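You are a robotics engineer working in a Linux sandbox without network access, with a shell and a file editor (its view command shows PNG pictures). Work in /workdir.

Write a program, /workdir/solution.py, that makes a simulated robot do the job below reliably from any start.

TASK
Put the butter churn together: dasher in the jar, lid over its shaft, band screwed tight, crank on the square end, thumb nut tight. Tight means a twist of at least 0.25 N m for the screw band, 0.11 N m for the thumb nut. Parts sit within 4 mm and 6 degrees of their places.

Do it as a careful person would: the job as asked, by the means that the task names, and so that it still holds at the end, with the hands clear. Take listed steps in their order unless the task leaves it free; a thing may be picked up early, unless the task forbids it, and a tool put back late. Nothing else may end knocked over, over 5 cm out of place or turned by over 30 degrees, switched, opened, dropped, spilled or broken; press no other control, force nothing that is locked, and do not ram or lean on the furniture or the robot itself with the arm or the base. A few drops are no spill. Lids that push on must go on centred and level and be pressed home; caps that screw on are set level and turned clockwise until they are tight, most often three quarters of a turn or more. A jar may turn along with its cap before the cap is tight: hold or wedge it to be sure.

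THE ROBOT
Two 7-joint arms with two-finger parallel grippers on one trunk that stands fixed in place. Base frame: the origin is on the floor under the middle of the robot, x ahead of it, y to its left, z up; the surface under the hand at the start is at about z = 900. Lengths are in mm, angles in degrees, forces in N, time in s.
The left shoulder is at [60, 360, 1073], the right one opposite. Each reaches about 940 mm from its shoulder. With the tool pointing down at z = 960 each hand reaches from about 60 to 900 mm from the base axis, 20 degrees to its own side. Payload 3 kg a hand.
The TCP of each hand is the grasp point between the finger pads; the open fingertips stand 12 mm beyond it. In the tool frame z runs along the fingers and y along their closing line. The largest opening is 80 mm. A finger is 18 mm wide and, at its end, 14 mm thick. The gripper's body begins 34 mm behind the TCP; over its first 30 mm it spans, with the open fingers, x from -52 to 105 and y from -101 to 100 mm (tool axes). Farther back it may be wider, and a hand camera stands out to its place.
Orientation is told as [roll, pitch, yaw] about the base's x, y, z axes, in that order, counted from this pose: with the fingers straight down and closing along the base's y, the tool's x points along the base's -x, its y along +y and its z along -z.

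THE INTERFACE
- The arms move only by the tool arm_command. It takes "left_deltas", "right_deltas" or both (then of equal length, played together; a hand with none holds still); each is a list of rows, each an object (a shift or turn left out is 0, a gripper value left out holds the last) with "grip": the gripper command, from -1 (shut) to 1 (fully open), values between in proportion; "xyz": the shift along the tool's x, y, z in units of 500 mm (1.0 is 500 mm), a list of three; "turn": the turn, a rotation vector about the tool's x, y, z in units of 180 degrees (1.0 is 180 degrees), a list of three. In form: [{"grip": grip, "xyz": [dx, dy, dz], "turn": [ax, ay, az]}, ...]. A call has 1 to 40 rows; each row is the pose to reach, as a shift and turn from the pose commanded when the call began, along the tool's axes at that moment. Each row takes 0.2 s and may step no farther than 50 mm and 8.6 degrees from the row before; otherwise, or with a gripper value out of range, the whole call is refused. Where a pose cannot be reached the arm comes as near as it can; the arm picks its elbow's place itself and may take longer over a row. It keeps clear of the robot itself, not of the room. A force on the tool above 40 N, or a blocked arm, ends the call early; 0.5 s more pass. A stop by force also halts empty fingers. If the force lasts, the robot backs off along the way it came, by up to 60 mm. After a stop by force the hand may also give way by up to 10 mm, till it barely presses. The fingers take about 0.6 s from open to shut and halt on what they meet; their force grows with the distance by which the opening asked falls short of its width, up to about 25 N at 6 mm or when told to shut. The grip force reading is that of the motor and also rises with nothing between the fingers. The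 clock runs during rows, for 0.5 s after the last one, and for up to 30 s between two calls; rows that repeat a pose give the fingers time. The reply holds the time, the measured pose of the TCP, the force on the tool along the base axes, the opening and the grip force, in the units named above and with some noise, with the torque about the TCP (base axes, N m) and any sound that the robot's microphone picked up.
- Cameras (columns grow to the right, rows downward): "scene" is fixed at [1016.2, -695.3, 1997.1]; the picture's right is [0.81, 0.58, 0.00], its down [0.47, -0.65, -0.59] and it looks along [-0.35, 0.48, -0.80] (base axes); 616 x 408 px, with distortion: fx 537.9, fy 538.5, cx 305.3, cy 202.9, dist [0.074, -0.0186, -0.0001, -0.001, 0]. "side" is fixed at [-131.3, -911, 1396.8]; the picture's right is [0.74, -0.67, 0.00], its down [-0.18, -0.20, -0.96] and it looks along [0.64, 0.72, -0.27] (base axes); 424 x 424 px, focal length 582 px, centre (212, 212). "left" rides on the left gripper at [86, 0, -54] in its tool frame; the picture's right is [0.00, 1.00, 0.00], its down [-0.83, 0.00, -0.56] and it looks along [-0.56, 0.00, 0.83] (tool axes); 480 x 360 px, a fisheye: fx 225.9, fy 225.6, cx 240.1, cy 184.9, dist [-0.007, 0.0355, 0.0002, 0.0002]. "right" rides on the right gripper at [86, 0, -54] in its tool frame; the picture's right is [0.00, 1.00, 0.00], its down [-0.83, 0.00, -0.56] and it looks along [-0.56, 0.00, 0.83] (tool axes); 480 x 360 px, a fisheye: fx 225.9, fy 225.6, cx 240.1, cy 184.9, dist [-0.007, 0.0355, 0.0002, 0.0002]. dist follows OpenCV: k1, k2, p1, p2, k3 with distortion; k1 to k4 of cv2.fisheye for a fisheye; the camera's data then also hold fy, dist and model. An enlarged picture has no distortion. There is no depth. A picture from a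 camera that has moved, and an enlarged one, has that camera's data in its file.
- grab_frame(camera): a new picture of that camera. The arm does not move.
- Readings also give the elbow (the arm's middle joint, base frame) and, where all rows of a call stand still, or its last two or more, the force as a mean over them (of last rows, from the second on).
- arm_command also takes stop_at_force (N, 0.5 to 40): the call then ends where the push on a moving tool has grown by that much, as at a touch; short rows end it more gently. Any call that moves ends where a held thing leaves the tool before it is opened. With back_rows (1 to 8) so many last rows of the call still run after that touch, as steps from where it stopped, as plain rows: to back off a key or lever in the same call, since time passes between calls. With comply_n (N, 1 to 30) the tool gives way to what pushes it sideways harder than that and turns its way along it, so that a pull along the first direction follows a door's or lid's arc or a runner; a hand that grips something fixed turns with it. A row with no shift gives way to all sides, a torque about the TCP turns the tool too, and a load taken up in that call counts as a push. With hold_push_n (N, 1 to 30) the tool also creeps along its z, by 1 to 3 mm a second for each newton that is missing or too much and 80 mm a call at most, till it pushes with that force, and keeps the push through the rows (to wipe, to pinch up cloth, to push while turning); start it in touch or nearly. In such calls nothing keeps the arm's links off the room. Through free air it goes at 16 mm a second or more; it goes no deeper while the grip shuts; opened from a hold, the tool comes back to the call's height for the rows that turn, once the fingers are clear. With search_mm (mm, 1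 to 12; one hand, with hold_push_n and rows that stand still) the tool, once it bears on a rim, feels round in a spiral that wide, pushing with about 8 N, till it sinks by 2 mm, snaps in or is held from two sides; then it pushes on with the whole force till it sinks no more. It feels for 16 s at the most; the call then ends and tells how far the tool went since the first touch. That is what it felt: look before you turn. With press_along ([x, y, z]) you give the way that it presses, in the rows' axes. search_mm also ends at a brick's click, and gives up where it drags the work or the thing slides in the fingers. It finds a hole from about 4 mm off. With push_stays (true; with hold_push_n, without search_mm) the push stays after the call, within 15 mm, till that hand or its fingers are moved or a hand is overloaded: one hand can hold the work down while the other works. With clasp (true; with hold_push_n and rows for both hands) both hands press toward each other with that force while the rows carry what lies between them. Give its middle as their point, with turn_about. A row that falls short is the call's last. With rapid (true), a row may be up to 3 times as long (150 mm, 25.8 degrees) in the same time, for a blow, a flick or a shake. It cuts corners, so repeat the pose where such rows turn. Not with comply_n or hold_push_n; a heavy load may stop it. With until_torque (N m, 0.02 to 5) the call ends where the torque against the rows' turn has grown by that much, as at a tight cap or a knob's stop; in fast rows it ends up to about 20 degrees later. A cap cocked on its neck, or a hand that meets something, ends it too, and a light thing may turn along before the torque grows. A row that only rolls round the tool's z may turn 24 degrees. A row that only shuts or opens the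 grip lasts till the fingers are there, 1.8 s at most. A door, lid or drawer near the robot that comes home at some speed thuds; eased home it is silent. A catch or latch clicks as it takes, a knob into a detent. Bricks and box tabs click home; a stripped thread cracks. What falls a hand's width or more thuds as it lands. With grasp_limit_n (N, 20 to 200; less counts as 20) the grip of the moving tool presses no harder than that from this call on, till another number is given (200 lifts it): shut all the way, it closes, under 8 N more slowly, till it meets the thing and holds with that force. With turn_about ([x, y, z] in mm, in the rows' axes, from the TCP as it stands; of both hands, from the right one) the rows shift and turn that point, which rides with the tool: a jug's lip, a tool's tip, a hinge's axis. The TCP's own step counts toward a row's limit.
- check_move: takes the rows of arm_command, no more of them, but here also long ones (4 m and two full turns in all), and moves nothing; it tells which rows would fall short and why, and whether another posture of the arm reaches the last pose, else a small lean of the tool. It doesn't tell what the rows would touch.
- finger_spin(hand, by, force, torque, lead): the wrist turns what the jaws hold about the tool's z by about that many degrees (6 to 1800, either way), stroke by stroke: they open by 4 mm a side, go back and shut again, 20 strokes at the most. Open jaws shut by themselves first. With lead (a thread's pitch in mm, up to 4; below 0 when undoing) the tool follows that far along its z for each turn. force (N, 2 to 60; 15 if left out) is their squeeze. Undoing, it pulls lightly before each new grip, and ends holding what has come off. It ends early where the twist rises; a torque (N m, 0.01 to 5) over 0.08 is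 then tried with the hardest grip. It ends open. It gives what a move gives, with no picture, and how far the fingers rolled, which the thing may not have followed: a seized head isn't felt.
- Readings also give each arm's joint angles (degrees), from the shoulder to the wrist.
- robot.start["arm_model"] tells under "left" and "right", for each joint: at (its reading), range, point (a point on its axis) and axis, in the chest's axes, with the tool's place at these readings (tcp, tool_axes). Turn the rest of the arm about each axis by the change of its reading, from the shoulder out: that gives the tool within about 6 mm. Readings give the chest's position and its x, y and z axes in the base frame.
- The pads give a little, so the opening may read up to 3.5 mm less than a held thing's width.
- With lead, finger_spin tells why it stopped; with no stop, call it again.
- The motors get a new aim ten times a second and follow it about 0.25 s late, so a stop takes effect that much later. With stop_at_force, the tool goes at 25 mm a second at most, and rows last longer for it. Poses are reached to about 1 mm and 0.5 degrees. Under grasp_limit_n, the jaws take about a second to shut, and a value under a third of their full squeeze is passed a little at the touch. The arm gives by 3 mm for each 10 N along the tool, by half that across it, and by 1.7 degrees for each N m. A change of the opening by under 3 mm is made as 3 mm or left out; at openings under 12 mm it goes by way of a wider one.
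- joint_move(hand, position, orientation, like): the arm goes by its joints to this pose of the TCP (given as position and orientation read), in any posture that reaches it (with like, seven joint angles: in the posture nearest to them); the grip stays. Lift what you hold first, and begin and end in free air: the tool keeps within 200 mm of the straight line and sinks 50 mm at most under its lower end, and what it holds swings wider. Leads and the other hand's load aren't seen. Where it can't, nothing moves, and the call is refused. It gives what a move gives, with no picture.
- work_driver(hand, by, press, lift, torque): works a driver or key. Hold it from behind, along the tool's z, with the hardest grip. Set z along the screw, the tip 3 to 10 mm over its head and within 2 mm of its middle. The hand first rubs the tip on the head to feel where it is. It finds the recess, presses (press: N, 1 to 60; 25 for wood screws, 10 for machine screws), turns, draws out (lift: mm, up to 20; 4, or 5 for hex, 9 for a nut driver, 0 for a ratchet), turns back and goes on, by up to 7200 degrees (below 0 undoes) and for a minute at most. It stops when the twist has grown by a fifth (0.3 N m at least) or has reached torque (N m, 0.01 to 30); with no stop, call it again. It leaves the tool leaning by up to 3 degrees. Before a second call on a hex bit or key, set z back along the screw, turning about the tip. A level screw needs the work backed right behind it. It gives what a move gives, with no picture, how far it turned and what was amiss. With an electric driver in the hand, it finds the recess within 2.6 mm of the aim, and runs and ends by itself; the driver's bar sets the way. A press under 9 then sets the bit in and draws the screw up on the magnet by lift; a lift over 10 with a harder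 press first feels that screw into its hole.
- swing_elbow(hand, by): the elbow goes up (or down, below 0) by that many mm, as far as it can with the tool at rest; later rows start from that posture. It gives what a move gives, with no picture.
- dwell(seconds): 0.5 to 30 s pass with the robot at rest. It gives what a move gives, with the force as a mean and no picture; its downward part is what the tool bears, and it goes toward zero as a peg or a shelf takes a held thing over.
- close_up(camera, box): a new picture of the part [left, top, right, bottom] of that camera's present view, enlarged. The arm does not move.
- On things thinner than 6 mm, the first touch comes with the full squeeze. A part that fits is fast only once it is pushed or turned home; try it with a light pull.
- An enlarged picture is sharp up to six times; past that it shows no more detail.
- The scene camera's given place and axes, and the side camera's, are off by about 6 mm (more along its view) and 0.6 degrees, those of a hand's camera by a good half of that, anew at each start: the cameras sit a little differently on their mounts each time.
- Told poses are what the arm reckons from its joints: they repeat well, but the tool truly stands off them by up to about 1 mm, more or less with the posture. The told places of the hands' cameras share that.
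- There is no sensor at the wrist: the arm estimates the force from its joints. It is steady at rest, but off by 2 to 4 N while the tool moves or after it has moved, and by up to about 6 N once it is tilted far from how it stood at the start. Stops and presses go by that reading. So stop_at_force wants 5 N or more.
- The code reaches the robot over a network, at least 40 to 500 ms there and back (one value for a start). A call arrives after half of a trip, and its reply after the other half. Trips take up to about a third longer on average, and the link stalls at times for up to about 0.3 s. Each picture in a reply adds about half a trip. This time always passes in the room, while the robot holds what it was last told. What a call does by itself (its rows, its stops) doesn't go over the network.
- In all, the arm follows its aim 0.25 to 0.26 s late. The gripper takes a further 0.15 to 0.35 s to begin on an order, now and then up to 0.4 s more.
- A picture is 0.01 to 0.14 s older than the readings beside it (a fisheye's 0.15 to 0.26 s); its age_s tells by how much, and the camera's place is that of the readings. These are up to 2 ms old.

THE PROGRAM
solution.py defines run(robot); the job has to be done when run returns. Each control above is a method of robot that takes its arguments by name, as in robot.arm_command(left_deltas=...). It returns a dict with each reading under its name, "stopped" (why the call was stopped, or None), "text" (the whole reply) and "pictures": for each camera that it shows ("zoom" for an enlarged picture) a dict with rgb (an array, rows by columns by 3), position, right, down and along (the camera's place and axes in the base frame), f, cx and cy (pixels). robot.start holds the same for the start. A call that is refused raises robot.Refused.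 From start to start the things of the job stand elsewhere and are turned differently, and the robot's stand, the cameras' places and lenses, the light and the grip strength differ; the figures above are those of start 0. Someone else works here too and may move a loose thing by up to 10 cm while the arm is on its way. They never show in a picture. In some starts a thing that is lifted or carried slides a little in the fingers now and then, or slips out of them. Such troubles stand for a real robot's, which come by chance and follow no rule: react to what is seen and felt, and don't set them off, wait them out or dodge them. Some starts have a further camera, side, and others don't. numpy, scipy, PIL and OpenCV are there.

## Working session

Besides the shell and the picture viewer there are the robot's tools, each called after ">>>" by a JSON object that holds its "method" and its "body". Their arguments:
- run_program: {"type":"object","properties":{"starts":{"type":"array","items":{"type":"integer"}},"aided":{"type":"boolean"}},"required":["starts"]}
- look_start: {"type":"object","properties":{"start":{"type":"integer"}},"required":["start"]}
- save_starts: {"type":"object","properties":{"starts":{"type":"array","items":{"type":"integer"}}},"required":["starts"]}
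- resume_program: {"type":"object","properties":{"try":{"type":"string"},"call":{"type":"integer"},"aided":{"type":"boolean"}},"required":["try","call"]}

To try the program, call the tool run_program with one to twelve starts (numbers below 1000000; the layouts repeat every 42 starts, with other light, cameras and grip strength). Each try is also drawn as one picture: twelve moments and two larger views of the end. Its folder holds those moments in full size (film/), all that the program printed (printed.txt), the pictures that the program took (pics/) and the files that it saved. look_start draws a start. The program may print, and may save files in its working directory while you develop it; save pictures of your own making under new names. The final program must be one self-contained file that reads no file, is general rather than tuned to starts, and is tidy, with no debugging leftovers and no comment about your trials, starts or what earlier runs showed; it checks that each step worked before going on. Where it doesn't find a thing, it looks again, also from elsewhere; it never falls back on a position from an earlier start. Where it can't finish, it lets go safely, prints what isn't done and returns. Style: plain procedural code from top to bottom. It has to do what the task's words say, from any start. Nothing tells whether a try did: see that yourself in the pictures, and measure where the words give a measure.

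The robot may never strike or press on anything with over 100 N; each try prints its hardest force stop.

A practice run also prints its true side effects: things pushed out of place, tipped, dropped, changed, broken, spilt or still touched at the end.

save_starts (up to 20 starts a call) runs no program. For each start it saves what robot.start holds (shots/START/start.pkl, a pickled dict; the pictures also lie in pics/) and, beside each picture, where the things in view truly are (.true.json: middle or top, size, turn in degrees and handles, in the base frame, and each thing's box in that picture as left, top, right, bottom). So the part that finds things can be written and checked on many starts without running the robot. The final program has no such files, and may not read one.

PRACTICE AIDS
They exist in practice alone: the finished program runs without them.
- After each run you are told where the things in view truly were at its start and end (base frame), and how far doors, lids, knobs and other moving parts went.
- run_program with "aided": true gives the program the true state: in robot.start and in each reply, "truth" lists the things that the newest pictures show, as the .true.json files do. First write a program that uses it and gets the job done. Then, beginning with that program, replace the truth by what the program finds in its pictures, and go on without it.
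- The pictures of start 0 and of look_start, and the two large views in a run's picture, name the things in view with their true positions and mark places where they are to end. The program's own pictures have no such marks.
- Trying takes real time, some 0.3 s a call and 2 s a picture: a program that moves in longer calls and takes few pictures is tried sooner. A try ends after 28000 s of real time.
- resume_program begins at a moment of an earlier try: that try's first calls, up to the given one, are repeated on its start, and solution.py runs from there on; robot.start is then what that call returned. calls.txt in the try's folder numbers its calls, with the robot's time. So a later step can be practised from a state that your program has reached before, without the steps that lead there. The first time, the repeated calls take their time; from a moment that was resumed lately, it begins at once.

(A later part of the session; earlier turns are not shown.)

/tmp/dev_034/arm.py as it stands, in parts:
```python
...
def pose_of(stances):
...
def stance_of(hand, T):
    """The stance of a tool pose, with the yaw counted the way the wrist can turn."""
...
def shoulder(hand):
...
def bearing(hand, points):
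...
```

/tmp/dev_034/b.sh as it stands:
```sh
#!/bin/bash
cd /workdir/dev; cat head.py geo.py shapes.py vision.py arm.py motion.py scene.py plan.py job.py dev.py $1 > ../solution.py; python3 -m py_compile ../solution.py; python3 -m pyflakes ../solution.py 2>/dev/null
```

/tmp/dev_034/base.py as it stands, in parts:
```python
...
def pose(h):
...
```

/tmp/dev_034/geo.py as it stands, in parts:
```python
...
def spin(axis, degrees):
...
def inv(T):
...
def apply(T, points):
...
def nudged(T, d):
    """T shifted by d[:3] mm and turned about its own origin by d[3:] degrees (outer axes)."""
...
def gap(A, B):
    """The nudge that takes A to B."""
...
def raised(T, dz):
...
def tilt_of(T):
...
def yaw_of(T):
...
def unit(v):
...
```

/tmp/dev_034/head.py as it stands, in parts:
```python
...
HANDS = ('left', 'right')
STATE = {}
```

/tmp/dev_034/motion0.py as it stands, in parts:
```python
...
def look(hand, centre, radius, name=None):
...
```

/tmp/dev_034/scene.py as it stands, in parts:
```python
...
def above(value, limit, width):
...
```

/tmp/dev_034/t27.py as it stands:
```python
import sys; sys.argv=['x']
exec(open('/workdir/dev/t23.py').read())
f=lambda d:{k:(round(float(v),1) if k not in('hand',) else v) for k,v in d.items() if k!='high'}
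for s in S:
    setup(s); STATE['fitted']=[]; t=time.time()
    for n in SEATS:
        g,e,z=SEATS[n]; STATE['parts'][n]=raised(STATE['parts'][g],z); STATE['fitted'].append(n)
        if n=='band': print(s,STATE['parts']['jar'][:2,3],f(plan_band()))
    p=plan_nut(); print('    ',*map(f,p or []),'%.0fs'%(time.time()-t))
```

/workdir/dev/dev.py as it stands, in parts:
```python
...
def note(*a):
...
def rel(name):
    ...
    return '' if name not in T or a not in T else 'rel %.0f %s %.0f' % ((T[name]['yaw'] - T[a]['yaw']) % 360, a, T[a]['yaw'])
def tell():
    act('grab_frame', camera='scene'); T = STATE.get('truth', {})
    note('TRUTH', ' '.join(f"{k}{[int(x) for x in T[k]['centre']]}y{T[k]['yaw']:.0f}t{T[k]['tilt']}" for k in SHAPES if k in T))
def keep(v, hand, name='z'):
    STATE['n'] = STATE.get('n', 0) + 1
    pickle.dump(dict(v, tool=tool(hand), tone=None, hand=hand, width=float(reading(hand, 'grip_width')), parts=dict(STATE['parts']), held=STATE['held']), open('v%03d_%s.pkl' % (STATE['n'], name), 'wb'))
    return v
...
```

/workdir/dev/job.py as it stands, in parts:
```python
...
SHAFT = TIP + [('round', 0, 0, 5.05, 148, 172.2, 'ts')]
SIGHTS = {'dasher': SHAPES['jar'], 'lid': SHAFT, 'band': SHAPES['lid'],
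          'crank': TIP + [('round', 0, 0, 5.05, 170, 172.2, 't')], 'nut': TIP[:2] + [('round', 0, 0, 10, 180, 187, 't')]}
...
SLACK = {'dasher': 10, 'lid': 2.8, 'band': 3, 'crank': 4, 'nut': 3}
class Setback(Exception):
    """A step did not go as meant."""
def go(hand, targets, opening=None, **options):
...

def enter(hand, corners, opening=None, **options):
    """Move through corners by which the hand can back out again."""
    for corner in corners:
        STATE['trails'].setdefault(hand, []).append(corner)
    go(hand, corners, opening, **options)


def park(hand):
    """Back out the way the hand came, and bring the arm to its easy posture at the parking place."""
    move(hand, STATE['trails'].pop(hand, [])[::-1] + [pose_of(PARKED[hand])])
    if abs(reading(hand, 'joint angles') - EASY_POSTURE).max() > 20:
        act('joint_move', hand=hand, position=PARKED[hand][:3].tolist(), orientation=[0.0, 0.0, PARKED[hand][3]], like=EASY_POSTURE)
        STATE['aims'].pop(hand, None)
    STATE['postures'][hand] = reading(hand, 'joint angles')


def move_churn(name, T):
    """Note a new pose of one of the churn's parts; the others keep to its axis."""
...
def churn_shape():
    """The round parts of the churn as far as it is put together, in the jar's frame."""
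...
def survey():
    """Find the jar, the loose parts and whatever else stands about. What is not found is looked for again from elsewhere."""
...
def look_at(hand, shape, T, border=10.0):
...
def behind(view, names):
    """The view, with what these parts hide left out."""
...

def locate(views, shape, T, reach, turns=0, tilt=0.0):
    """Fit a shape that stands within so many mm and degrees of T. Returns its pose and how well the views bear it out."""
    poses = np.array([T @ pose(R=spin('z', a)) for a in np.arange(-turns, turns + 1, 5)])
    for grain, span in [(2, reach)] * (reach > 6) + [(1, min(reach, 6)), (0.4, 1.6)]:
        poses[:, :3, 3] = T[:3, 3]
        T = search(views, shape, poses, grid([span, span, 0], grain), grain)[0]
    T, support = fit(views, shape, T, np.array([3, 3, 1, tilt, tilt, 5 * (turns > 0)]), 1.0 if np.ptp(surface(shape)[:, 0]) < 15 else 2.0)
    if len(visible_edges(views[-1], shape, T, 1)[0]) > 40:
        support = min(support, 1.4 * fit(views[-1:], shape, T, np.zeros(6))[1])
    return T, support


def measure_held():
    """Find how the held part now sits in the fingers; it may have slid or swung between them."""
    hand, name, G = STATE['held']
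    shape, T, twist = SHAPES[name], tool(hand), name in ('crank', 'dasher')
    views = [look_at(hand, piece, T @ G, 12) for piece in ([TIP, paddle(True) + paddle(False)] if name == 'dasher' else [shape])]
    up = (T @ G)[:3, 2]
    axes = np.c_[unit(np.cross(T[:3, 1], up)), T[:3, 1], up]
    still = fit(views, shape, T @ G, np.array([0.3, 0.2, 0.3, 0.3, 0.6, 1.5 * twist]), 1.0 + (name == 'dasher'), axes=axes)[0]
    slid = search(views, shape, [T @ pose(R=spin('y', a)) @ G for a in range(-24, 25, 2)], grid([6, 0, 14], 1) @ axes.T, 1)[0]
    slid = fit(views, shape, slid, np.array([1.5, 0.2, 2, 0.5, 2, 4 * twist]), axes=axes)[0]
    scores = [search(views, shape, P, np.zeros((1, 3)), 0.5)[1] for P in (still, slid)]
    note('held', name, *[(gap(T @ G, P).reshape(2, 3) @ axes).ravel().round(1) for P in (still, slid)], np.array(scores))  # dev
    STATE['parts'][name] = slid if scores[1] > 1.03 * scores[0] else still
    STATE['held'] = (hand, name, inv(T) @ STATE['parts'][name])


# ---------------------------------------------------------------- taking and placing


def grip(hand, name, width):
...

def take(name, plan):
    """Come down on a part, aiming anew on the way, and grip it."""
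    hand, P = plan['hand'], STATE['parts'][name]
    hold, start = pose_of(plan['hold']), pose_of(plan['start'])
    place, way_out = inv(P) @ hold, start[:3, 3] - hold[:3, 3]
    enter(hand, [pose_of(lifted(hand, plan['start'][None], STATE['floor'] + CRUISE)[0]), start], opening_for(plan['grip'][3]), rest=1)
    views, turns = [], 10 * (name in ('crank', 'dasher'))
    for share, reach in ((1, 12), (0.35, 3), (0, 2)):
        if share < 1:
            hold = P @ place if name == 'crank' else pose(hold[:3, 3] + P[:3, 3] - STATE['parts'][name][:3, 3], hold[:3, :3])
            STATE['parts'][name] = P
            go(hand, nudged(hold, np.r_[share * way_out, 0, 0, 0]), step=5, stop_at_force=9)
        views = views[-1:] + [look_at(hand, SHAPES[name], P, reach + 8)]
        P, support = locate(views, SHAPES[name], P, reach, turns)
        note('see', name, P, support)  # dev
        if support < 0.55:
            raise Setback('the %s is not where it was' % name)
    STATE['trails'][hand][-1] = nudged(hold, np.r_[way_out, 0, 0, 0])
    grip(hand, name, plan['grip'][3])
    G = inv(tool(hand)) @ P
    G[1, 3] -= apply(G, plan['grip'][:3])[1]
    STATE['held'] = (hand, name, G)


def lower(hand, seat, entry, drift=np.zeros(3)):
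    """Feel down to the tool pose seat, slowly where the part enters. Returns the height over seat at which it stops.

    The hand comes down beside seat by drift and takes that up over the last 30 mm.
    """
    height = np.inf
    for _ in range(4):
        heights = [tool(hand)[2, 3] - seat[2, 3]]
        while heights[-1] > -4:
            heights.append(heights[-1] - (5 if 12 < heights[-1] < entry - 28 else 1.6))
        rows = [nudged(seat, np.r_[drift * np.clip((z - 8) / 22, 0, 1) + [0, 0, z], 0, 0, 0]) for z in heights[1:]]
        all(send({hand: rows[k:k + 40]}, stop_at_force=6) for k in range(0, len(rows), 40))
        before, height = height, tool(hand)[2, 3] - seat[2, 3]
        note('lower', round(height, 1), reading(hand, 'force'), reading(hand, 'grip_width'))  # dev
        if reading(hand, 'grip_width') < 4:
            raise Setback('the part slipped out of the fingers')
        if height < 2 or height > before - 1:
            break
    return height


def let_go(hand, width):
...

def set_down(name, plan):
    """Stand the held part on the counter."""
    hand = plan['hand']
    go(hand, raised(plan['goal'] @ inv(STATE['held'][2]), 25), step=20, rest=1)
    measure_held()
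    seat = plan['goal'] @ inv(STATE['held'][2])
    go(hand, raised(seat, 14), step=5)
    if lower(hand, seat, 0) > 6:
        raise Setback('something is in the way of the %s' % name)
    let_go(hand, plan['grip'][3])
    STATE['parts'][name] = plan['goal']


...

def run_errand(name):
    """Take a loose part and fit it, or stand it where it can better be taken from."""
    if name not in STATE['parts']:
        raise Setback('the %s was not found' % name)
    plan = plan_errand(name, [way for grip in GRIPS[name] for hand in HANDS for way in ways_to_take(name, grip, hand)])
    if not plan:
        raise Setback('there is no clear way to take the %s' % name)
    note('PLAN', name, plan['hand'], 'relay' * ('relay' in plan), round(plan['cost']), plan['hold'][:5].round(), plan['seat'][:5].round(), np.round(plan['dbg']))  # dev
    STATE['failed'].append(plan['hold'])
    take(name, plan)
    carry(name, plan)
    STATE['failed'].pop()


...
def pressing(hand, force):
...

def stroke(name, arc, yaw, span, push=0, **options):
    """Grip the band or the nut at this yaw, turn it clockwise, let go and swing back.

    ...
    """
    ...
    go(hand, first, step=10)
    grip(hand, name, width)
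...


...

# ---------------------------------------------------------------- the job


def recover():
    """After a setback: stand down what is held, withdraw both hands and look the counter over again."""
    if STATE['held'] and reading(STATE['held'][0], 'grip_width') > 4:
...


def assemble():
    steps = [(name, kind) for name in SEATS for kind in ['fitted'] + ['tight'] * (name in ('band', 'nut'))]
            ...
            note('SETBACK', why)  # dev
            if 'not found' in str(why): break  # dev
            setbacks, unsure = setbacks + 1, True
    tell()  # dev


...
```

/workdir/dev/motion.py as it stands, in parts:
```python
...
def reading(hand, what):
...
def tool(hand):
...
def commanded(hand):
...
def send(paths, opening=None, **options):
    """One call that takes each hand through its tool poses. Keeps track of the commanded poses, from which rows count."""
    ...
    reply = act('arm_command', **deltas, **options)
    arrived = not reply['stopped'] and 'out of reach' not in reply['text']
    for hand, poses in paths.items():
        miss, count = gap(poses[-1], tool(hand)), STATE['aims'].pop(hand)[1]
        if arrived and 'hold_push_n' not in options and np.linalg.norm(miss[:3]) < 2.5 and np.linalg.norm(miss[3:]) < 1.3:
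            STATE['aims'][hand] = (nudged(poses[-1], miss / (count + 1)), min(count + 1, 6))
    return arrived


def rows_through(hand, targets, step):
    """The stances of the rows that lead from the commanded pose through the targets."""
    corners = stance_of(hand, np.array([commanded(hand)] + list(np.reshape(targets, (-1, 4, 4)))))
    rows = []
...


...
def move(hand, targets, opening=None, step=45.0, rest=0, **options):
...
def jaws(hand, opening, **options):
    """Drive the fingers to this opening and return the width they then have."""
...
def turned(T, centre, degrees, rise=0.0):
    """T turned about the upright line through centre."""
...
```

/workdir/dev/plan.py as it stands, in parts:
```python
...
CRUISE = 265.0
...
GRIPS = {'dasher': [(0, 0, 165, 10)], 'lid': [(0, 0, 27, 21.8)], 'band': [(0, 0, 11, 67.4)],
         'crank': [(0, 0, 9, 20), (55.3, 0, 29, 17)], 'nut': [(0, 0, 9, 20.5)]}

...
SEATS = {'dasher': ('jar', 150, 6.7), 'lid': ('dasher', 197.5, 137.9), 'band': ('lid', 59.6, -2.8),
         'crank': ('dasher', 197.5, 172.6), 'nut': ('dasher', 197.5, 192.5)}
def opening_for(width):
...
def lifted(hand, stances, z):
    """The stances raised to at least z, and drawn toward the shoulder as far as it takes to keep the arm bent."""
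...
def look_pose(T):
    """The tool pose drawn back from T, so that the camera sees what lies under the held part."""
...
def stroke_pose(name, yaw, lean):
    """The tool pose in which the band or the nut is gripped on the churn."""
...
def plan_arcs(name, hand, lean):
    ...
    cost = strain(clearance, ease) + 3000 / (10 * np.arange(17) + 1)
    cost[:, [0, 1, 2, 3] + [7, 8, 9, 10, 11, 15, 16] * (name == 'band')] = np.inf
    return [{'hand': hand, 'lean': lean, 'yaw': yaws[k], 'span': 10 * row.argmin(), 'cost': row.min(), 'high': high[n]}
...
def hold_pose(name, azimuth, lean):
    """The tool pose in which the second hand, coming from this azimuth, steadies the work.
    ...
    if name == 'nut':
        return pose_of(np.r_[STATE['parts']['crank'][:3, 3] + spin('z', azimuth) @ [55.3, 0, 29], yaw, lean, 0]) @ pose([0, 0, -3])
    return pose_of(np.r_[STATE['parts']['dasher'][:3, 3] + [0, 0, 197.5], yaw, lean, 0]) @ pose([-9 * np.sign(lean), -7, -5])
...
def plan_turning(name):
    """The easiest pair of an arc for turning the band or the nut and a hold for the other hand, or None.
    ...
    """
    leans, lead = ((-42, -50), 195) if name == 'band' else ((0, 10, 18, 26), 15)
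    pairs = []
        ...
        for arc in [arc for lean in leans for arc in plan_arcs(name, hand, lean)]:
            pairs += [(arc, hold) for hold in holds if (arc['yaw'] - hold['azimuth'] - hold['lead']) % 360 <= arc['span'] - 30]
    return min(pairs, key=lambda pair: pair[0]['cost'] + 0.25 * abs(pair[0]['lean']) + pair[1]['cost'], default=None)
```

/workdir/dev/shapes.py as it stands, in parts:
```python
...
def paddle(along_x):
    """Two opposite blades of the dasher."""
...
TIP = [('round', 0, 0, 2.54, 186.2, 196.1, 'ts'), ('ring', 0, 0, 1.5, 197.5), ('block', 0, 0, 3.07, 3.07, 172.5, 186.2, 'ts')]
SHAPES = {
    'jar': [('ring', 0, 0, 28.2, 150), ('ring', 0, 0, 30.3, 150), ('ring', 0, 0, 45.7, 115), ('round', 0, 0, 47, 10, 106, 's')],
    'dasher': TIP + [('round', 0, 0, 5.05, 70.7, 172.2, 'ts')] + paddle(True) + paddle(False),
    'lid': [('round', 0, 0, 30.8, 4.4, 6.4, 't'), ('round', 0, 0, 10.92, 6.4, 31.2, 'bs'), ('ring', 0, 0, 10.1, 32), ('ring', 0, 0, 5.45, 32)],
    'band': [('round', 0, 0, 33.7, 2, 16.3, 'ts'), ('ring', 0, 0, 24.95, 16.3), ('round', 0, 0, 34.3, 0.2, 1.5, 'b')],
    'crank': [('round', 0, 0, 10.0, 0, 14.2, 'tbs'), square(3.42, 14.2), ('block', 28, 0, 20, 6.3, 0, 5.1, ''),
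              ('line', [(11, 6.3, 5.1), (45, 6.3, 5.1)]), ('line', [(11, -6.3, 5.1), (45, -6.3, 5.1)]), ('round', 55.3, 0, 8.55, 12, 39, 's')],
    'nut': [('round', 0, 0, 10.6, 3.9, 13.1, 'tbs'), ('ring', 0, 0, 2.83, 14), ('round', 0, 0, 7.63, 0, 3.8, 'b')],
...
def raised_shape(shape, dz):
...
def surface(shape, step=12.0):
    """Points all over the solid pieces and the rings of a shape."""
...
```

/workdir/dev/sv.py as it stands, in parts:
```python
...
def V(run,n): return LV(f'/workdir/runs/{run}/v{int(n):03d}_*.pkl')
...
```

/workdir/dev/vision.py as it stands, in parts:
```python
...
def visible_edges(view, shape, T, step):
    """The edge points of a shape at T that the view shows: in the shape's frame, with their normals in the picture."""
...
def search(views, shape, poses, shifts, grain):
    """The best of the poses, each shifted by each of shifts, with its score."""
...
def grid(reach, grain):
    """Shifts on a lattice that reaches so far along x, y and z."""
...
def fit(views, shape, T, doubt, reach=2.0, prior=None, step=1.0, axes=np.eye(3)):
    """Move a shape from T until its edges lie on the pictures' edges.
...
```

View /workdir/v/a.png

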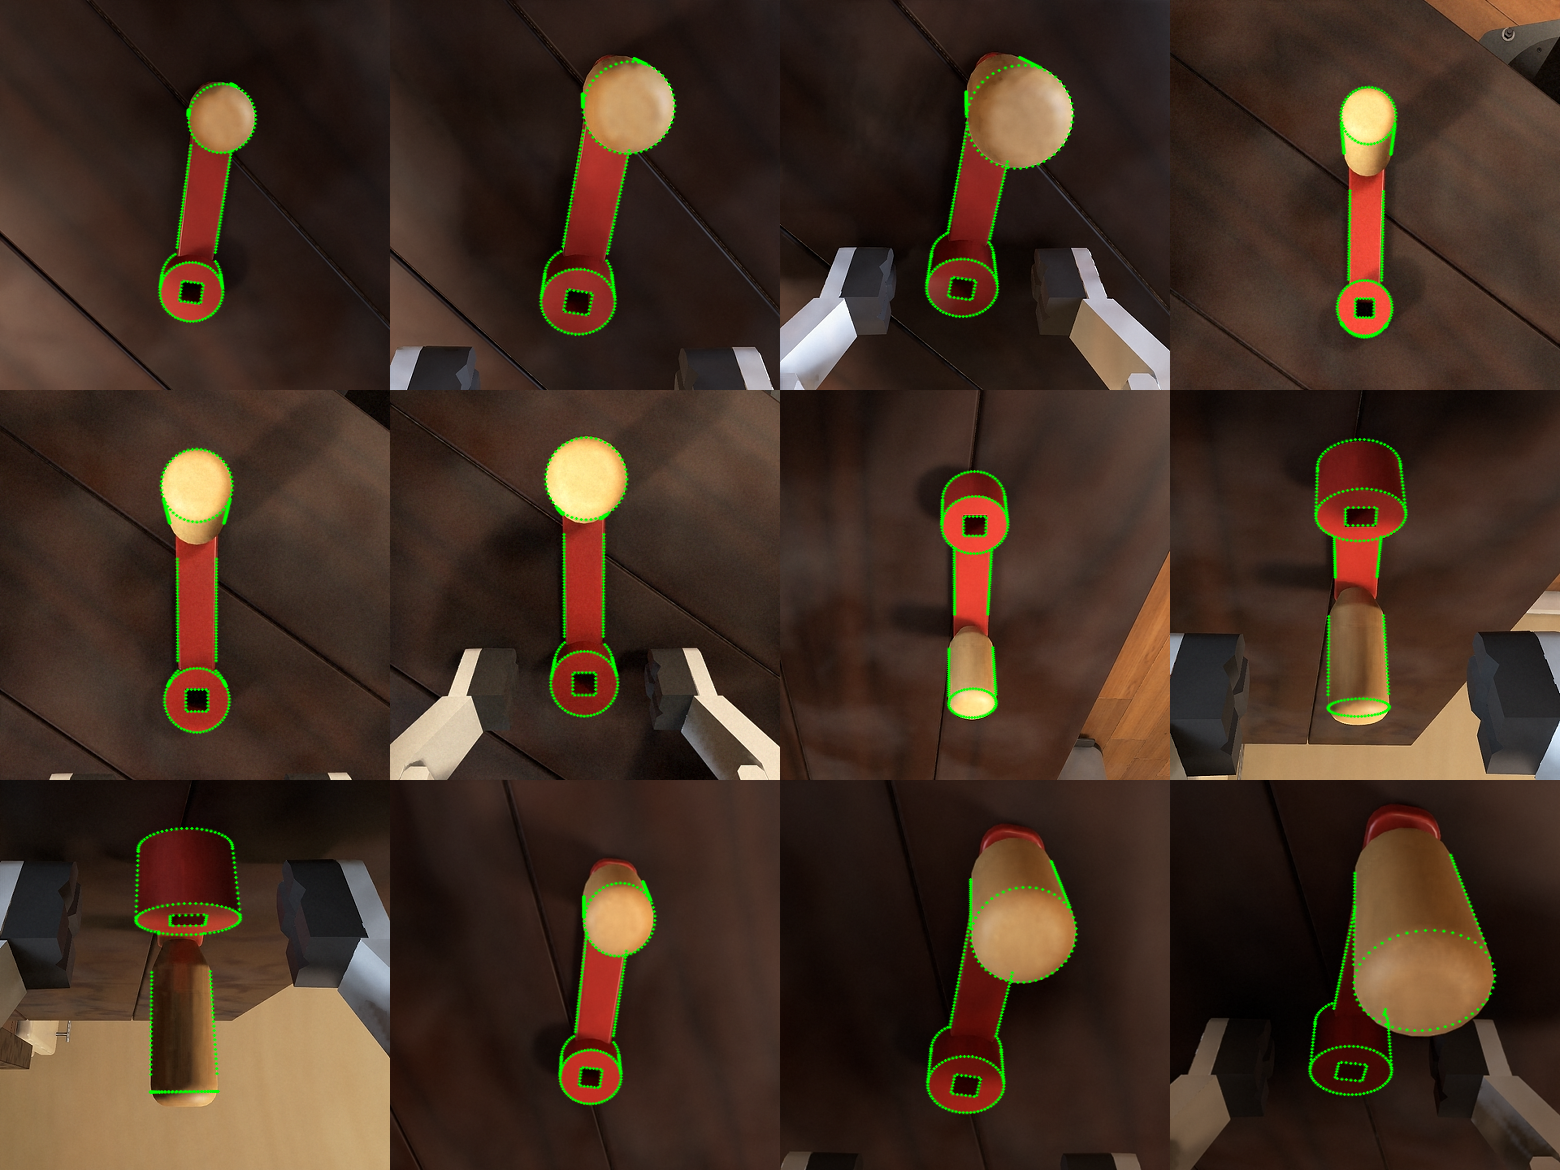

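```bash
cd /workdir/dev && sed -i "s/('round', 55.3, 0, 8.55, 12, 39, 's')/('round', 56, 0, 8.5, 12, 39, 'ts')/" shapes.py && sed -i "s/(55.3, 0, 29, 17)/(56, 0, 29, 17)/; s/\[55.3, 0, 29\]/[56, 0, 29]/" plan.py && cat > t36.py <<'E'
import sys; sys.argv=['x','x']
exec(open('sv.py').read())
import time
for f in [f for f in sorted(glob.glob('/workdir/runs/0[34][0-9]_*/log.txt')) if f.split('/')[-2]>='043']:
    run=f.split('/')[-2]; L=[l.split() for l in open(f)]
    for a,b in zip(L,L[1:]):
        if a[3]=='held' and b[3]=='see' and int(b[2][1:])==int(a[2][1:])+2 and a[4] in ('lid','crank','nut'):
            n=int(b[2][1:]); name=a[4]; vs=[V(run,n-1),V(run,n)]; STATE['parts']=vs[1]['parts']
            vs=[dict(v,blockers=v['blockers']+[(SHAPES[name],v['parts'][name])]) for v in vs]
            T0=vs[0]['parts']['dasher']; turns=45*(name!='nut'); out=[]
            for g in (2,1,.7):
                t=time.time(); poses=[T0@pose(R=spin('z',x)) for x in np.arange(-turns,turns+1,15)]
                G=grid([12,12,0],g); T,s=search(vs,SIGHTS[name],poses,G,g)
                far=G[np.linalg.norm(G-(T-T0)[:3,3],axis=1)>3.1]; s2=search(vs,SIGHTS[name],poses,far,g)[1]
                out.append('%s %.2f/%.2f'%((T-T0)[:2,3].round(1),s,s2))
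            print(run[4:],n,name,*out,sep=' | ')
E
time python3 t36.py
```

```text
start0 | 36 | lid | [0. 0.] 0.51/0.38 | [0. 0.] 0.56/0.37 | [0.  0.7] 0.58/0.36
start0 | 69 | crank | [ 2. -2.] 0.40/0.36 | [0. 0.] 0.46/0.34 | [0. 0.] 0.49/0.32
start0 | 97 | nut | [0. 0.] 0.46/0.23 | [0. 0.] 0.44/0.25 | [ 0.  -0.7] 0.44/0.21
start1 | 55 | lid | [0. 0.] 0.37/0.37 | [0. 0.] 0.41/0.35 | [0. 0.] 0.41/0.34
start1 | 92 | crank | [ 2. -2.] 0.36/0.34 | [ 1. -2.] 0.39/0.37 | [-0.7  0. ] 0.41/0.35
start1 | 120 | nut | [2. 0.] 0.43/0.28 | [1. 0.] 0.56/0.30 | [0.7 0. ] 0.52/0.28
start10 | 36 | lid | [0. 0.] 0.55/0.41 | [0. 1.] 0.62/0.39 | [0.7 0.7] 0.63/0.39
start10 | 83 | crank | [ 0. -2.] 0.35/0.26 | [ 0. -1.] 0.47/0.26 | [ 0.7 -0.7] 0.49/0.26
start10 | 93 | nut | [0. 0.] 0.34/0.26 | [0. 1.] 0.46/0.25 | [0.  1.4] 0.47/0.19
start11 | 36 | lid | [0. 0.] 0.40/0.39 | [ 1. -1.] 0.57/0.38 | [ 1.4 -0.7] 0.61/0.37
start11 | 109 | crank | [ 10. -10.] 0.36/0.33 | [0. 0.] 0.40/0.35 | [-0.7  0.7] 0.50/0.33
start11 | 132 | crank | [0. 0.] 0.35/0.35 | [-1.  1.] 0.40/0.33 | [-0.7  0.7] 0.49/0.31
start11 | 155 | crank | [2. 0.] 0.45/0.36 | [-1.  0.] 0.37/0.35 | [-0.7  0.7] 0.43/0.33
start11 | 165 | nut | [ 0. -2.] 0.42/0.34 | [ 1. -1.] 0.55/0.24 | [ 0.7 -1.4] 0.49/0.24
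start3 | 36 | lid | [-2.  0.] 0.36/0.32 | [-1.  0.] 0.45/0.32 | [-0.7  0. ] 0.45/0.29
start3 | 66 | crank | [ 2. 12.] 0.29/0.27 | [-1. -2.] 0.33/0.30 | [ 0.  -1.4] 0.37/0.31
start3 | 89 | crank | [ 0. -4.] 0.28/0.26 | [-1. -5.] 0.27/0.27 | [-1.4 -0.7] 0.34/0.27
start3 | 136 | nut | [0. 2.] 0.36/0.23 | [0. 2.] 0.44/0.22 | [0.  1.4] 0.45/0.19
start4 | 36 | lid | [0. 0.] 0.45/0.41 | [0. 0.] 0.56/0.43 | [0. 0.] 0.59/0.37
start4 | 73 | crank | [0. 0.] 0.38/0.26 | [0. 0.] 0.47/0.29 | [0.  0.7] 0.52/0.29
start4 | 83 | nut | [2. 2.] 0.44/0.27 | [1. 1.] 0.50/0.23 | [0.7 1.4] 0.47/0.21
start4 | 88 | nut | [0. 0.] 0.42/0.32 | [1. 0.] 0.49/0.28 | [0.7 0. ] 0.50/0.25
start4 | 93 | nut | [-2. 12.] 0.31/0.31 | [0. 0.] 0.37/0.34 | [0.7 0.7] 0.41/0.27
start6 | 36 | lid | [2. 0.] 0.43/0.38 | [2. 0.] 0.52/0.39 | [2.1 0. ] 0.57/0.40
start6 | 69 | crank | [0. 0.] 0.40/0.31 | [ 0. -1.] 0.49/0.32 | [ 0.  -0.7] 0.52/0.32
start6 | 79 | nut | [0. 0.] 0.44/0.34 | [0. 1.] 0.53/0.29 | [0.  0.7] 0.50/0.25
start7 | 54 | lid | [-2.  0.] 0.44/0.39 | [-1.  0.] 0.56/0.40 | [-1.4  0. ] 0.60/0.38
start7 | 84 | crank | [0. 0.] 0.36/0.32 | [0. 0.] 0.59/0.36 | [0. 0.] 0.62/0.33
start7 | 94 | nut | [ 0. -2.] 0.51/0.34 | [ 0. -1.] 0.61/0.25 | [ 0.  -1.4] 0.55/0.23
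real	0m15.299s
user	0m15.295s
sys	0m0.624s
```

```bash
cd /workdir/dev && cp -r /workdir/dev /tmp/dev_043 && python3 - <<'E'
s=open('job.py').read()
def sub(a,b,new):
    global s
    i=s.index(a); j=s.index(b,i) if b else len(s)
    s=s[:i]+new+s[j:]
sub("def enter(","def park(",'''def enter(hand, corners, opening=None, **options):
    """Move through corners by which the hand can back out again."""
    for corner in corners:
        go(hand, corner, opening, **options)
        STATE['trails'].setdefault(hand, []).append(corner)


''')
sub("def locate(","# ---------------------------------------------------------------- taking",'''def locate(views, shape, T, reach, turns=0, tilt=0.0):
    """Fit a shape that stands within so many mm and degrees of T. Returns its pose and how well the views bear it out."""
    poses = np.array([nudged(T, np.r_[0, 0, 0, 0, 0, a]) for a in np.arange(-turns, turns + 1, 5)])
    for grain, span in [(2, reach)] * (reach > 6) + [(1, min(reach, 6)), (0.4, 1.6)]:
        poses[:, :3, 3] = T[:3, 3]
        T = search(views, shape, poses, grid([span, span, 0], grain), grain)[0]
    T, support = fit(views, shape, T, np.array([3, 3, 1, tilt, tilt, 5 * (turns > 0)]), 1.0 if np.ptp(surface(shape)[:, 0]) < 15 else 2.0)
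    if len(visible_edges(views[-1], shape, T, 1)[0]) > 40:
        support = min(support, 1.4 * fit(views[-1:], shape, T, np.zeros(6))[1])
    return T, support


def measure_held():
    """Find how the held part now sits in the fingers; it may have slid down or swung between the pads."""
    hand, name, G = STATE['held']
    shape, T, twist = SHAPES[name], tool(hand), name in ('crank', 'dasher')
    views = [look_at(hand, piece, T @ G, 12) for piece in ([TIP, paddle(True) + paddle(False)] if name == 'dasher' else [shape])]
    up = (T @ G)[:3, 2]
    axes = np.c_[unit(np.cross(T[:3, 1], up)), T[:3, 1], up]
    still = fit(views, shape, T @ G, np.array([0.3, 0.2, 0.3, 0.3, 0.6, 1.5 * twist]), 1.0 + twist, axes=axes)
    swings = [T @ pose([0, 0, 3], spin('y', a)) @ pose([0, 0, -3]) @ G @ pose(R=spin('z', b))
              for a in range(-30, 31, 2) for b in ((-3, 0, 3) if name == 'crank' else [0]) if abs(a) < 9 or name != 'nut']
    slid = search(views, shape, swings, (grid([1 + 2 * twist, 0, 7], 1) - [0, 0, 6]) @ axes.T, 1)[0]
    slid = fit(views, shape, slid, np.array([0.7, 0.2, 2, 0.5, 2, 4 * twist]), axes=axes)
    note('held', name, *[(gap(T @ G, P).reshape(2, 3) @ axes).ravel().round(1) for P, _ in (still, slid)], still[1], slid[1], off(name, still[0]), off(name, slid[0]))  # dev
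    STATE['parts'][name] = (slid if slid[1] > 1.06 * still[1] else still)[0]
    STATE['held'] = (hand, name, inv(T) @ STATE['parts'][name])


''')
sub("def take(","def lower(",'''def take(name, plan):
    """Come down on a part, aiming anew on the way, and grip it."""
    hand, P = plan['hand'], STATE['parts'][name]
    hold, start = pose_of(plan['hold']), pose_of(plan['start'])
    way_out, turns = np.r_[start[:3, 3] - hold[:3, 3], 0, 0, 0], 10 * (name in ('crank', 'dasher'))
    enter(hand, [pose_of(lifted(hand, plan['start'][None], STATE['floor'] + CRUISE)[0]), start], opening_for(plan['grip'][3]), rest=1)
    views = []
    for share, reach in ((1, 12), (0.35, 3), (0, 2)):
        if share < 1:
            d = gap(STATE['parts'][name], P) * [1, 1, 0, 0, 0, 1]
            hold = nudged(turned(hold, STATE['parts'][name][:3, 3], d[5] * (name == 'crank')), d * [1, 1, 0, 0, 0, 0])
            STATE['parts'][name] = nudged(STATE['parts'][name], d)
            target = nudged(hold, share * way_out)
            if not move(hand, target, step=5, stop_at_force=9) and np.linalg.norm(gap(tool(hand), target)[:3]) > 2.5:
                raise Setback('something is in the way of the %s hand' % hand)
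        views = views[-1:] + [look_at(hand, SHAPES[name], STATE['parts'][name], reach + 8)]
        P, support = locate(views, SHAPES[name], STATE['parts'][name], reach, turns)
        note('see', name, P, support, off(name, P))  # dev
        if support < 0.55:
            raise Setback('the %s is not where it was' % name)
    STATE['trails'][hand][-1] = nudged(hold, way_out)
    STATE['errand'] = dict(plan, hold=stance_of(hand, hold))
    grip(hand, name, plan['grip'][3])
    G = inv(tool(hand)) @ P
    G[1, 3] -= apply(G, plan['grip'][:3])[1]
    STATE['held'] = (hand, name, G)


''')
sub("def set_down(","def run_errand(",'''def set_down(hand, seat):
    """Feel the held part down onto the counter and let go."""
    go(hand, raised(seat, 22), step=15)
    lower(hand, seat, 0)
    let_go(hand, reading(hand, 'grip_width'))
    go(hand, raised(seat, 22), step=15)


def aim_at_seat(name, plan):
    """Look at the held part and its guide from two sides and from straight above.

    Returns the part's pose on its seat and where the jar stands.
    """
    hand, (guide, entry, seat) = plan['hand'], SEATS[name]
    views, goal = [], plan['goal']
    for back, side, height in [(45, 40, entry + 30), (45, -40, entry + 30), (0, 0, entry + 10)] + [(0, 0, 20)] * (name == 'band'):
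        target = goal @ inv(STATE['held'][2])
        aside = side * target[:3, 1] - back * unit(target[:3, 0] * [1, 1, 0])
        go(hand, nudged(target, np.r_[aside + [0, 0, height - seat], 0, 0, 0]), step=20, rest=1)
        STATE['trails'][hand][1:] = [raised(tool(hand), max(entry + 10 - height, 0))]
        if side >= 0:
            measure_held()
        STATE['parts'][name] = tool(hand) @ STATE['held'][2]
        views.append(behind(look_at(hand, SIGHTS[name], STATE['parts'][guide], 6 if not side else 36 if name == 'lid' else 20), [name]))
        if side < 0:
            jar, support = locate(views, churn_shape(), STATE['parts']['jar'], 12)
            note('see', 'churn', jar, support, off('jar', jar))  # dev
            if support < 0.45:
                raise Setback('the churn is not where it was')
            move_churn('jar', jar)
        if side <= 0:
            turns = 45 * (name in ('lid', 'crank')) if side else 5 * (name == 'crank')
            T, support = locate(views, SIGHTS[name], STATE['parts'][guide], 1 if not side else 6 if name == 'lid' else 2, turns)
            if name == 'nut':
                T = search(views, TIP[:2], T, grid([1.3, 1.3, 0.7], 0.3), 0.3)[0]
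                T, support = fit(views, TIP[:2], T, np.array([1, 1, 0.5, 0, 0, 0]), 0.5, step=0.4)
            note('see', guide, T, support, off(guide, T))  # dev
            if support < 0.45:
                raise Setback('the %s is not where it was' % guide)
            move_churn(guide, T)
            twist = (yaw_of(T) - yaw_of(goal) + 45) % 90 - 45 if name == 'crank' else 0
            goal = pose(raised(T, seat)[:3, 3], spin('z', twist) @ goal[:3, :3])
    return goal, jar


def check_seat(name, hand, over):
    """See from the tool pose over, and from further back, whether a part sits on its seat, at its height and level."""
    guide, _, height = SEATS[name]
    expected, views = STATE['parts'][name], []
    shape = SHAFT if name == 'dasher' else SHAPES[name]
    for T in (over, look_pose(over)):
        move(hand, T, step=20, rest=1)
        views.append(behind(look_at(hand, shape, expected, 50 if name == 'crank' else 10), STATE['fitted']))
    T, support = locate(views, shape, expected, 4, {'dasher': 45, 'crank': 180}.get(name, 0), 0 if name in ('dasher', 'nut') else 4)
    over_seat = T[2, 3] - STATE['parts'][guide][2, 3] - height
    note('seated', name, T, support, 'over %.1f' % over_seat, off(name, T))  # dev
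    if support < 0.55 or over_seat > SLACK[name] or tilt_of(T) > (11 if name == 'crank' else 5):
        raise Setback('the %s does not sit right' % name)
    STATE['fitted'].append(name)
    move_churn(name, T if name == 'crank' else pose(T[:3, 3], spin('z', yaw_of(T))))


def fit_on(name, plan):
    """Bring the held part down onto its seat on the churn and let go.

    The camera is least sure along its line of sight, so further attempts aim a little short or long.
    """
    hand, (guide, entry, height) = plan['hand'], SEATS[name]
    for beyond in (0, 1, -1, 2, -2):
        goal, jar = aim_at_seat(name, plan)
        drift = np.clip(goal[:3, 3] - jar[:3, 3], -3, 3) * [1, 1, 0] * (name == 'lid')
        seat = goal @ inv(STATE['held'][2])
        seat = nudged(seat, np.r_[beyond * unit(seat[:3, 0] * [1, 1, 0]) - drift, 0, 0, 0])
        if lower(hand, seat, entry - height, drift) < SLACK[name]:
            break
        go(hand, pose(np.r_[tool(hand)[:2, 3], seat[2, 3] + entry - height + 12], seat[:3, :3]), step=10)
    else:
        raise Setback('the %s does not go down onto its seat' % name)
    STATE['parts'][name] = tool(hand) @ STATE['held'][2]
    let_go(hand, plan['grip'][3])
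    over = raised(tool(hand), 40 if name in ('dasher', 'crank', 'nut') else entry - height + 10)
    STATE['trails'][hand][1:] = [over]
    check_seat(name, hand, over)


def carry(name, plan):
    """Carry the held part to where the plan takes it, and leave it there."""
    hand, high, near = plan['hand'], pose_of(plan['high']), pose_of(plan['near'])
    go(hand, STATE['trails'][hand][-1], step=30)
    STATE['trails'][hand] = [high]
    go(hand, [high, near], step=30)
    STATE['trails'][hand] = [near]
    if plan.get('relay'):
        set_down(hand, plan['goal'] @ inv(STATE['held'][2]))
        STATE['parts'][name] = plan['goal']
    else:
        fit_on(name, plan)
    park(hand)


def put_back():
    """Return the held part to where it was taken from."""
    plan = STATE['errand']
    hand, way = plan['hand'], [pose_of(plan['high']), pose_of(plan['start'])]
    go(hand, STATE['trails'][hand][::-1] + way[:1], step=30)
    STATE['trails'][hand] = way[:1]
    enter(hand, way[1:], step=30)
    set_down(hand, pose_of(plan['hold']))


''')
sub("def stroke(","# ---------------------------------------------------------------- the job",'''def stroke(name, arc, yaw, span, push=0):
    """Grip the band or the nut at this yaw, turn it clockwise, let go and swing back. Returns the twist at the end of the turn."""
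    hand, width, first = arc['hand'], GRIPS[name][0][3], stroke_pose(name, yaw, arc['lean'])
    STATE['trails'][hand][-1] = raised(first, 70)
    go(hand, first, step=10)
    grip(hand, name, width)
    centre = STATE['parts'][name][:3, 3]
    rows = [turned(first, centre, -a) for a in np.linspace(0, span, max(int(span / 7.9) + 2, 9))[1:]]
    whole = send({hand: [first] * (3 if push else 0) + rows}, **pressing(hand, push))
    twist = reading(hand, 'moment')[2]
    note('stroke', round(span), whole, gap(first, tool(hand))[[0, 1, 2, 5]], reading(hand, 'force'), twist, rel(name), reading(hand, 'grip_width'), reading(HANDS[hand == 'left'], 'force'))  # dev
    jaws(hand, min(80, width + 13))
    twist -= reading(hand, 'moment')[2]
    note('open', reading(hand, 'moment')[2], twist)  # dev
    done = gap(tool(hand), first)[5]
    if not send({hand: [turned(first, centre, -a) for a in np.linspace(done, 0, int(abs(done) / 7.9) + 2)] + [first]}) or not whole:
        raise Setback('something is in the way of the %s hand' % hand)
    return twist


def follow_churn(hand, name, *earlier):
    """Measure the band or the nut anew, as the churn creeps while it is worked on. Returns the view."""
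    view = look_at(hand, SHAPES[name] + raised_shape(TIP, -131) * (name == 'band'), STATE['parts'][name], 10 if name == 'band' else 60)
    T, support = locate([behind(v, ['lid', 'dasher'] * (name == 'band')) for v in earlier + (view,)], SHAPES[name], STATE['parts'][name], 5)
    note('follow', name, T, support)  # dev
    if support < 0.4:
        raise Setback('the %s is not where it was' % name)
    move_churn(name, T)
    return view


def square_turn(hand):
    """By how many degrees the dasher's square end has turned clockwise since the last look."""
    before = yaw_of(STATE['parts']['dasher'])
    STATE['parts']['dasher'] = locate([follow_churn(hand, 'band')], SIGHTS['crank'], STATE['parts']['dasher'], 2, 45)[0]
    note('pointer', STATE['parts']['dasher'], off('dasher', STATE['parts']['dasher']))  # dev
    return (before - yaw_of(STATE['parts']['dasher']) + 15) % 90 - 15


def crank_turn(hand):
    """By how many degrees the crank has turned clockwise since the last look. The hand rises, so as not to hide it."""
    before, low = yaw_of(STATE['parts']['crank']), look_at(hand, SHAPES['nut'], STATE['parts']['nut'])
    move(hand, raised(commanded(hand), 70), step=25, rest=1)
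    view = behind(follow_churn(hand, 'nut', low), ['nut'])
    STATE['parts']['crank'], support = locate([view], SHAPES['crank'], STATE['parts']['crank'], 1, 180, 3)
    note('pointer', STATE['parts']['crank'], support, off('crank', STATE['parts']['crank']))  # dev
    if support < 0.5:
        raise Setback('the crank is not where it was')
    return (before - yaw_of(STATE['parts']['crank']) + 30) % 360 - 30


def come_to_turn(name):
    """Bring one hand down around the band or the nut. Returns its arc and the hold for the other hand."""
    pair = plan_turning(name)
    if not pair:
        raise Setback('there is no room to turn the %s' % name)
    arc, hand = pair[0], pair[0]['hand']
    note('PLAN turn', name, arc['hand'], arc['lean'], arc['yaw'], arc['span'], pair[1]['azimuth'], pair[1]['lean'], pair[1]['lead'])  # dev
    enter(hand, [pose_of(arc['high']), raised(stroke_pose(name, arc['yaw'], arc['lean']), 70)], opening_for(GRIPS[name][0][3]))
    for height in (25, 0):
        follow_churn(hand, name)
        go(hand, raised(stroke_pose(name, arc['yaw'], arc['lean']), height), step=5, stop_at_force=12)
    return pair


def tighten_band():
    """Run the band down until the jar turns along, and tighten it while the other hand wedges the jar.

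    The dasher stands in the jar: its square end shows when the jar turns, and a push on its tip holds the jar down.
    """
    arc, hold = come_to_turn('band')
    hand, helper, yaw = arc['hand'], hold['hand'], hold['azimuth'] + hold['lead']
    turns = [0 * square_turn(hand)]
    while min(turns[-2:]) < 15 or STATE['parts']['band'][2, 3] > STATE['parts']['lid'][2, 3] - 6:
        if len(turns) * arc['span'] > 1200:
            raise Setback('the band does not run down')
        stroke('band', arc, arc['yaw'], arc['span'], 10)
        turns.append(square_turn(hand))
    go(hand, stroke_pose('band', yaw, arc['lean']))
    over = raised(hold_pose('band', hold['azimuth'], hold['lean']), 5)
    enter(helper, [pose_of(hold['high']), over @ pose([0, 0, -85]), over], 0)
    twists = []
    while sum(twist > 0.35 for twist in twists) < 2:
        if len(twists) == 10:
            raise Setback('the band does not get tight')
        if not twists or reading(helper, 'force')[2] < 22:
            send({helper: [commanded(helper)] * 10}, push_stays=True, **pressing(helper, 30))
            note('press', gap(over, tool(helper))[:3], reading(helper, 'force'))  # dev
        twists.append(stroke('band', arc, yaw, 12))
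    park(helper)
    square_turn(hand)
    park(hand)


def tighten_nut():
    """Run the nut down until the crank turns along, bring the knob round to the other hand, and tighten while that holds it."""
    arc, hold = come_to_turn('nut')
    hand, helper = arc['hand'], hold['hand']
    span, down = arc['span'], 0 * crank_turn(hand)
    for _ in range(4000 // span):
        stroke('nut', arc, arc['yaw'], span, 9)
        down += crank_turn(hand)
        to_go = (yaw_of(STATE['parts']['crank']) - hold['azimuth'] + 10) % 360 - 10
        if down > 60 and to_go < 10:
            break
        span = min(arc['span'], to_go) if down > 60 else span
    else:
        raise Setback('the nut does not run down')
    yaw = hold['azimuth'] + to_go + hold['lead']
    go(hand, [raised(stroke_pose('nut', yaw, arc['lean']), height) for height in (70, 0)], step=10)
    knob = hold_pose('nut', hold['azimuth'] + to_go, hold['lean'])
    enter(helper, [pose_of(hold['high']), knob @ pose([0, 0, -85])], 40)
    go(helper, knob, step=5, stop_at_force=12)
    for count in range(8):
        go(helper, knob, 21)
        stroke('nut', arc, yaw, 45)
    jaws(helper, 40)
    park(helper)
    park(hand)


''')
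sub("def recover(","def assemble(",'''def recover(name):
    """After a setback: put back what is held, withdraw both hands and look the counter and the churn over again."""
    if STATE['held'] and reading(STATE['held'][0], 'grip_width') > 4:
        put_back()
    STATE['held'] = None
    for hand in HANDS:
        jaws(hand, min(80, reading(hand, 'grip_width') + 20))
    for hand in sorted(HANDS, key=lambda hand: tool(hand)[2, 2], reverse=True):
        park(hand)
    tell()  # dev
    survey()
    if name not in STATE['parts']:
        guide, _, height = SEATS[name]
        place = STATE['parts']['jar'][:3, 3]
        hand = min(HANDS, key=lambda hand: np.linalg.norm(place - shoulder(hand)))
        over = pose_of(lifted(hand, np.r_[place, bearing(hand, place), 0, 0][None], STATE['floor'] + CRUISE)[0])
        STATE['parts'][name] = raised(STATE['parts'][guide], height)
        enter(hand, [over])
        check_seat(name, hand, over)
        park(hand)


''')
s=s.replace("                recover()\n","                recover(name)\n").replace("            if 'not found' in str(why): break  # dev\n","            if 'not found' in str(why) or unsure and 'sit right' in str(why): break  # dev\n")
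open('job.py','w').write(s)

s=open('plan.py').read()
s=s.replace("((0, 10, 18, 26), 15)","((0, 10, 18, 26), 22)").replace("<= arc['span'] - 30]","<= arc['span'] - (30 if name == 'band' else 45)]")
s=s.replace("cost[:, [0, 1, 2, 3] + ","cost[:, [0, 1, 2, 3] + ")
open('plan.py','w').write(s)

s=open('motion.py').read()
old=s[s.index("    arrived = not reply['stopped'] and"):s.index("def rows_through")]
new='''    arrived = not reply['stopped']
    for hand, poses in paths.items():
        miss, count = gap(poses[-1], tool(hand)), STATE['aims'].pop(hand)[1]
        there = np.linalg.norm(miss[:3]) < 2.5 and np.linalg.norm(miss[3:]) < 1.3
        if there and not reply['stopped'] and 'hold_push_n' not in options:
            STATE['aims'][hand] = (nudged(poses[-1], miss / (count + 1)), min(count + 1, 6))
        arrived &= there or 'out of reach' not in reply['text']
    return arrived


'''
s=s.replace(old,new)
open('motion.py','w').write(s)

s=open('dev.py').read()
s=s.replace("def tell():","""MID={'jar':75,'dasher':98.75,'lid':16,'band':8,'nut':7}
def off(name, T):
    t = STATE.get('truth', {}).get(name)
    if not t: return ''
    c = apply(T, [27.2, 0, 21] if name == 'crank' else [0, 0, MID[name]])
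    return '{%.1f %.1f %.1f y%.0f t%s}' % (*(c - t['centre']), (yaw_of(T) - t['yaw'] + 180) % 360 - 180, t['tilt'])
def tell():""")
s=s.replace("held=STATE['held']), open","held=STATE['held'], truth=dict(STATE.get('truth', {}))), open")
open('dev.py','w').write(s)
E
grep -n "aims" motion.py; cat t27.py | head -30; ./b.sh
```

```text
23:    return STATE['aims'].setdefault(hand, (tool(hand), 0))[0]
36:        miss, count = gap(poses[-1], tool(hand)), STATE['aims'].pop(hand)[1]
39:            STATE['aims'][hand] = (nudged(poses[-1], miss / (count + 1)), min(count + 1, 6))
115:                 aims={}, trails={}, postures={}, parts={}, lenses={}, cameras={}, calibrated={})
import sys; sys.argv=['x']
exec(open('/workdir/dev/t23.py').read())
f=lambda d:' '.join(f"{k}={round(float(v)) if k!='hand' else v}" for k,v in d.items() if k!='high')
for s in S:
    setup(s); STATE['fitted']=[]; t=time.time()
    for n in SEATS:
        g,e,z=SEATS[n]; STATE['parts'][n]=raised(STATE['parts'][g],z); STATE['fitted'].append(n)
        if n in('band','nut'): print(s,n,STATE['parts']['jar'][:2,3],*map(f,plan_turning(n) or []),sep=' | ')
print(STATE['arms']['left']['range'])
```

```bash
cd /workdir/dev && time python3 t27.py 2>&1 | grep nut | cut -c1-170; python3 - <<'E'
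exec(open('/workdir/dev/t33.py').read().split("def held")[0])
def note(*a): print(*a)
def off(*a): return ''
for run,n in [('043_start3',64),('043_start3',67),('043_start3',87),('043_start7',82),('043_start4',71),('043_start4',84),('043_start0',95),('043_start0',44),('043_start3',44),('043_start3',47)]:
    v=V(run,n); STATE.update(held=v['held'],parts={}); tool=lambda h:v['tool']; look_at=lambda *a:v
    print(run,n,end=' '); measure_held()
E
```

```text
0 | nut | [662. -11.] | hand=right lean=0 yaw=140 span=160 cost=19 | hand=left azimuth=110 lean=75 cost=0 lead=22
2 | nut | [755.  25.] | hand=left lean=26 yaw=30 span=130 cost=25 | hand=right azimuth=-80 lean=75 cost=117 lead=27
3 | nut | [508. 197.] | hand=left lean=0 yaw=-40 span=160 cost=19 | hand=right azimuth=-110 lean=75 cost=0 lead=22
5 | nut | [762. -71.]
8 | nut | [649.   1.] | hand=left lean=0 yaw=-70 span=160 cost=19 | hand=right azimuth=-110 lean=75 cost=0 lead=22
9 | nut | [555.  68.] | hand=left lean=0 yaw=-50 span=160 cost=19 | hand=right azimuth=-110 lean=75 cost=0 lead=22
12 | nut | [761.  63.] | hand=left lean=26 yaw=40 span=140 cost=23 | hand=right azimuth=-80 lean=62 cost=12 lead=27
15 | nut | [ 636. -123.] | hand=right lean=0 yaw=140 span=160 cost=19 | hand=left azimuth=110 lean=75 cost=0 lead=22
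17 | nut | [586. 279.] | hand=left lean=0 yaw=-30 span=160 cost=19 | hand=right azimuth=-110 lean=75 cost=0 lead=22
18 | nut | [752.  45.] | hand=left lean=26 yaw=30 span=130 cost=24 | hand=right azimuth=-80 lean=62 cost=11 lead=27
25 | nut | [710.  81.] | hand=left lean=0 yaw=-60 span=160 cost=20 | hand=right azimuth=-110 lean=75 cost=0 lead=22
28 | nut | [663. -98.] | hand=right lean=0 yaw=140 span=160 cost=19 | hand=left azimuth=110 lean=75 cost=0 lead=22
043_start3 64 held crank [-0.  -0.  -0.1 -0.   0.   1.8] [ 1.6  0.  -1.3 -0.1 -3.6  4. ] 0.477974 0.9257859  
043_start3 67 held crank [-0.  -0.1  0.1  0.  -0.2  2.7] [-0.7 -0.1  1.4 -0.1 -2.   2.8] 0.4519378 0.5911538  
043_start3 87 held crank [ 0.  -0.  -0.1 -0.   0.2  1.9] [ 1.3  0.  -1.  -0.  -2.6  3.2] 0.5667087 0.95112544  
043_start7 82 held crank [-0.1  0.  -0.1 -0.  -0.4 -0.2] [ 0.1  0.  -0.2  0.  -0.8 -0.2] 0.870944 0.87130094  
043_start4 71 held crank [ 0.1 -0.   0.3 -0.  -0.1  1.3] [-3.2 -0.1  1.4  0.   7.6  1.3] 0.78047365 0.54383296  
043_start4 84 held nut [ 0.1 -0.  -0.1  0.  -0.  -0. ] [ 0.4 -0.   0.1  0.1 -1.6 -0. ] 0.6145009 0.738718  
043_start0 95 held nut [-0.   0.   0.   0.  -0.3 -0. ] [-0.3 -0.   0.1 -0.1 -0.7  0. ] 0.8043645 0.832007  
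043_start0 44 held band [-0.   0.   0.4 -0.  -0.1  0. ] [ 0.9 -0.  -0.   0.1 -8.8  0. ] 0.95634556 0.87214756  
043_start3 44 held band [-0.5  0.  -0.3 -0.  -0.2  0. ] [ 0.6  0.  -4.   0.2  2.5  0. ] 0.19432612 0.8880378  
043_start3 47 held band [ 0.7 -0.  -0.9 -0.   1.3 -0. ] [ 0.6  0.1 -1.5  0.1  2.1  0. ] 0.70527613 0.8293101  
real	0m14.287s
user	0m14.213s
sys	0m0.124s
```

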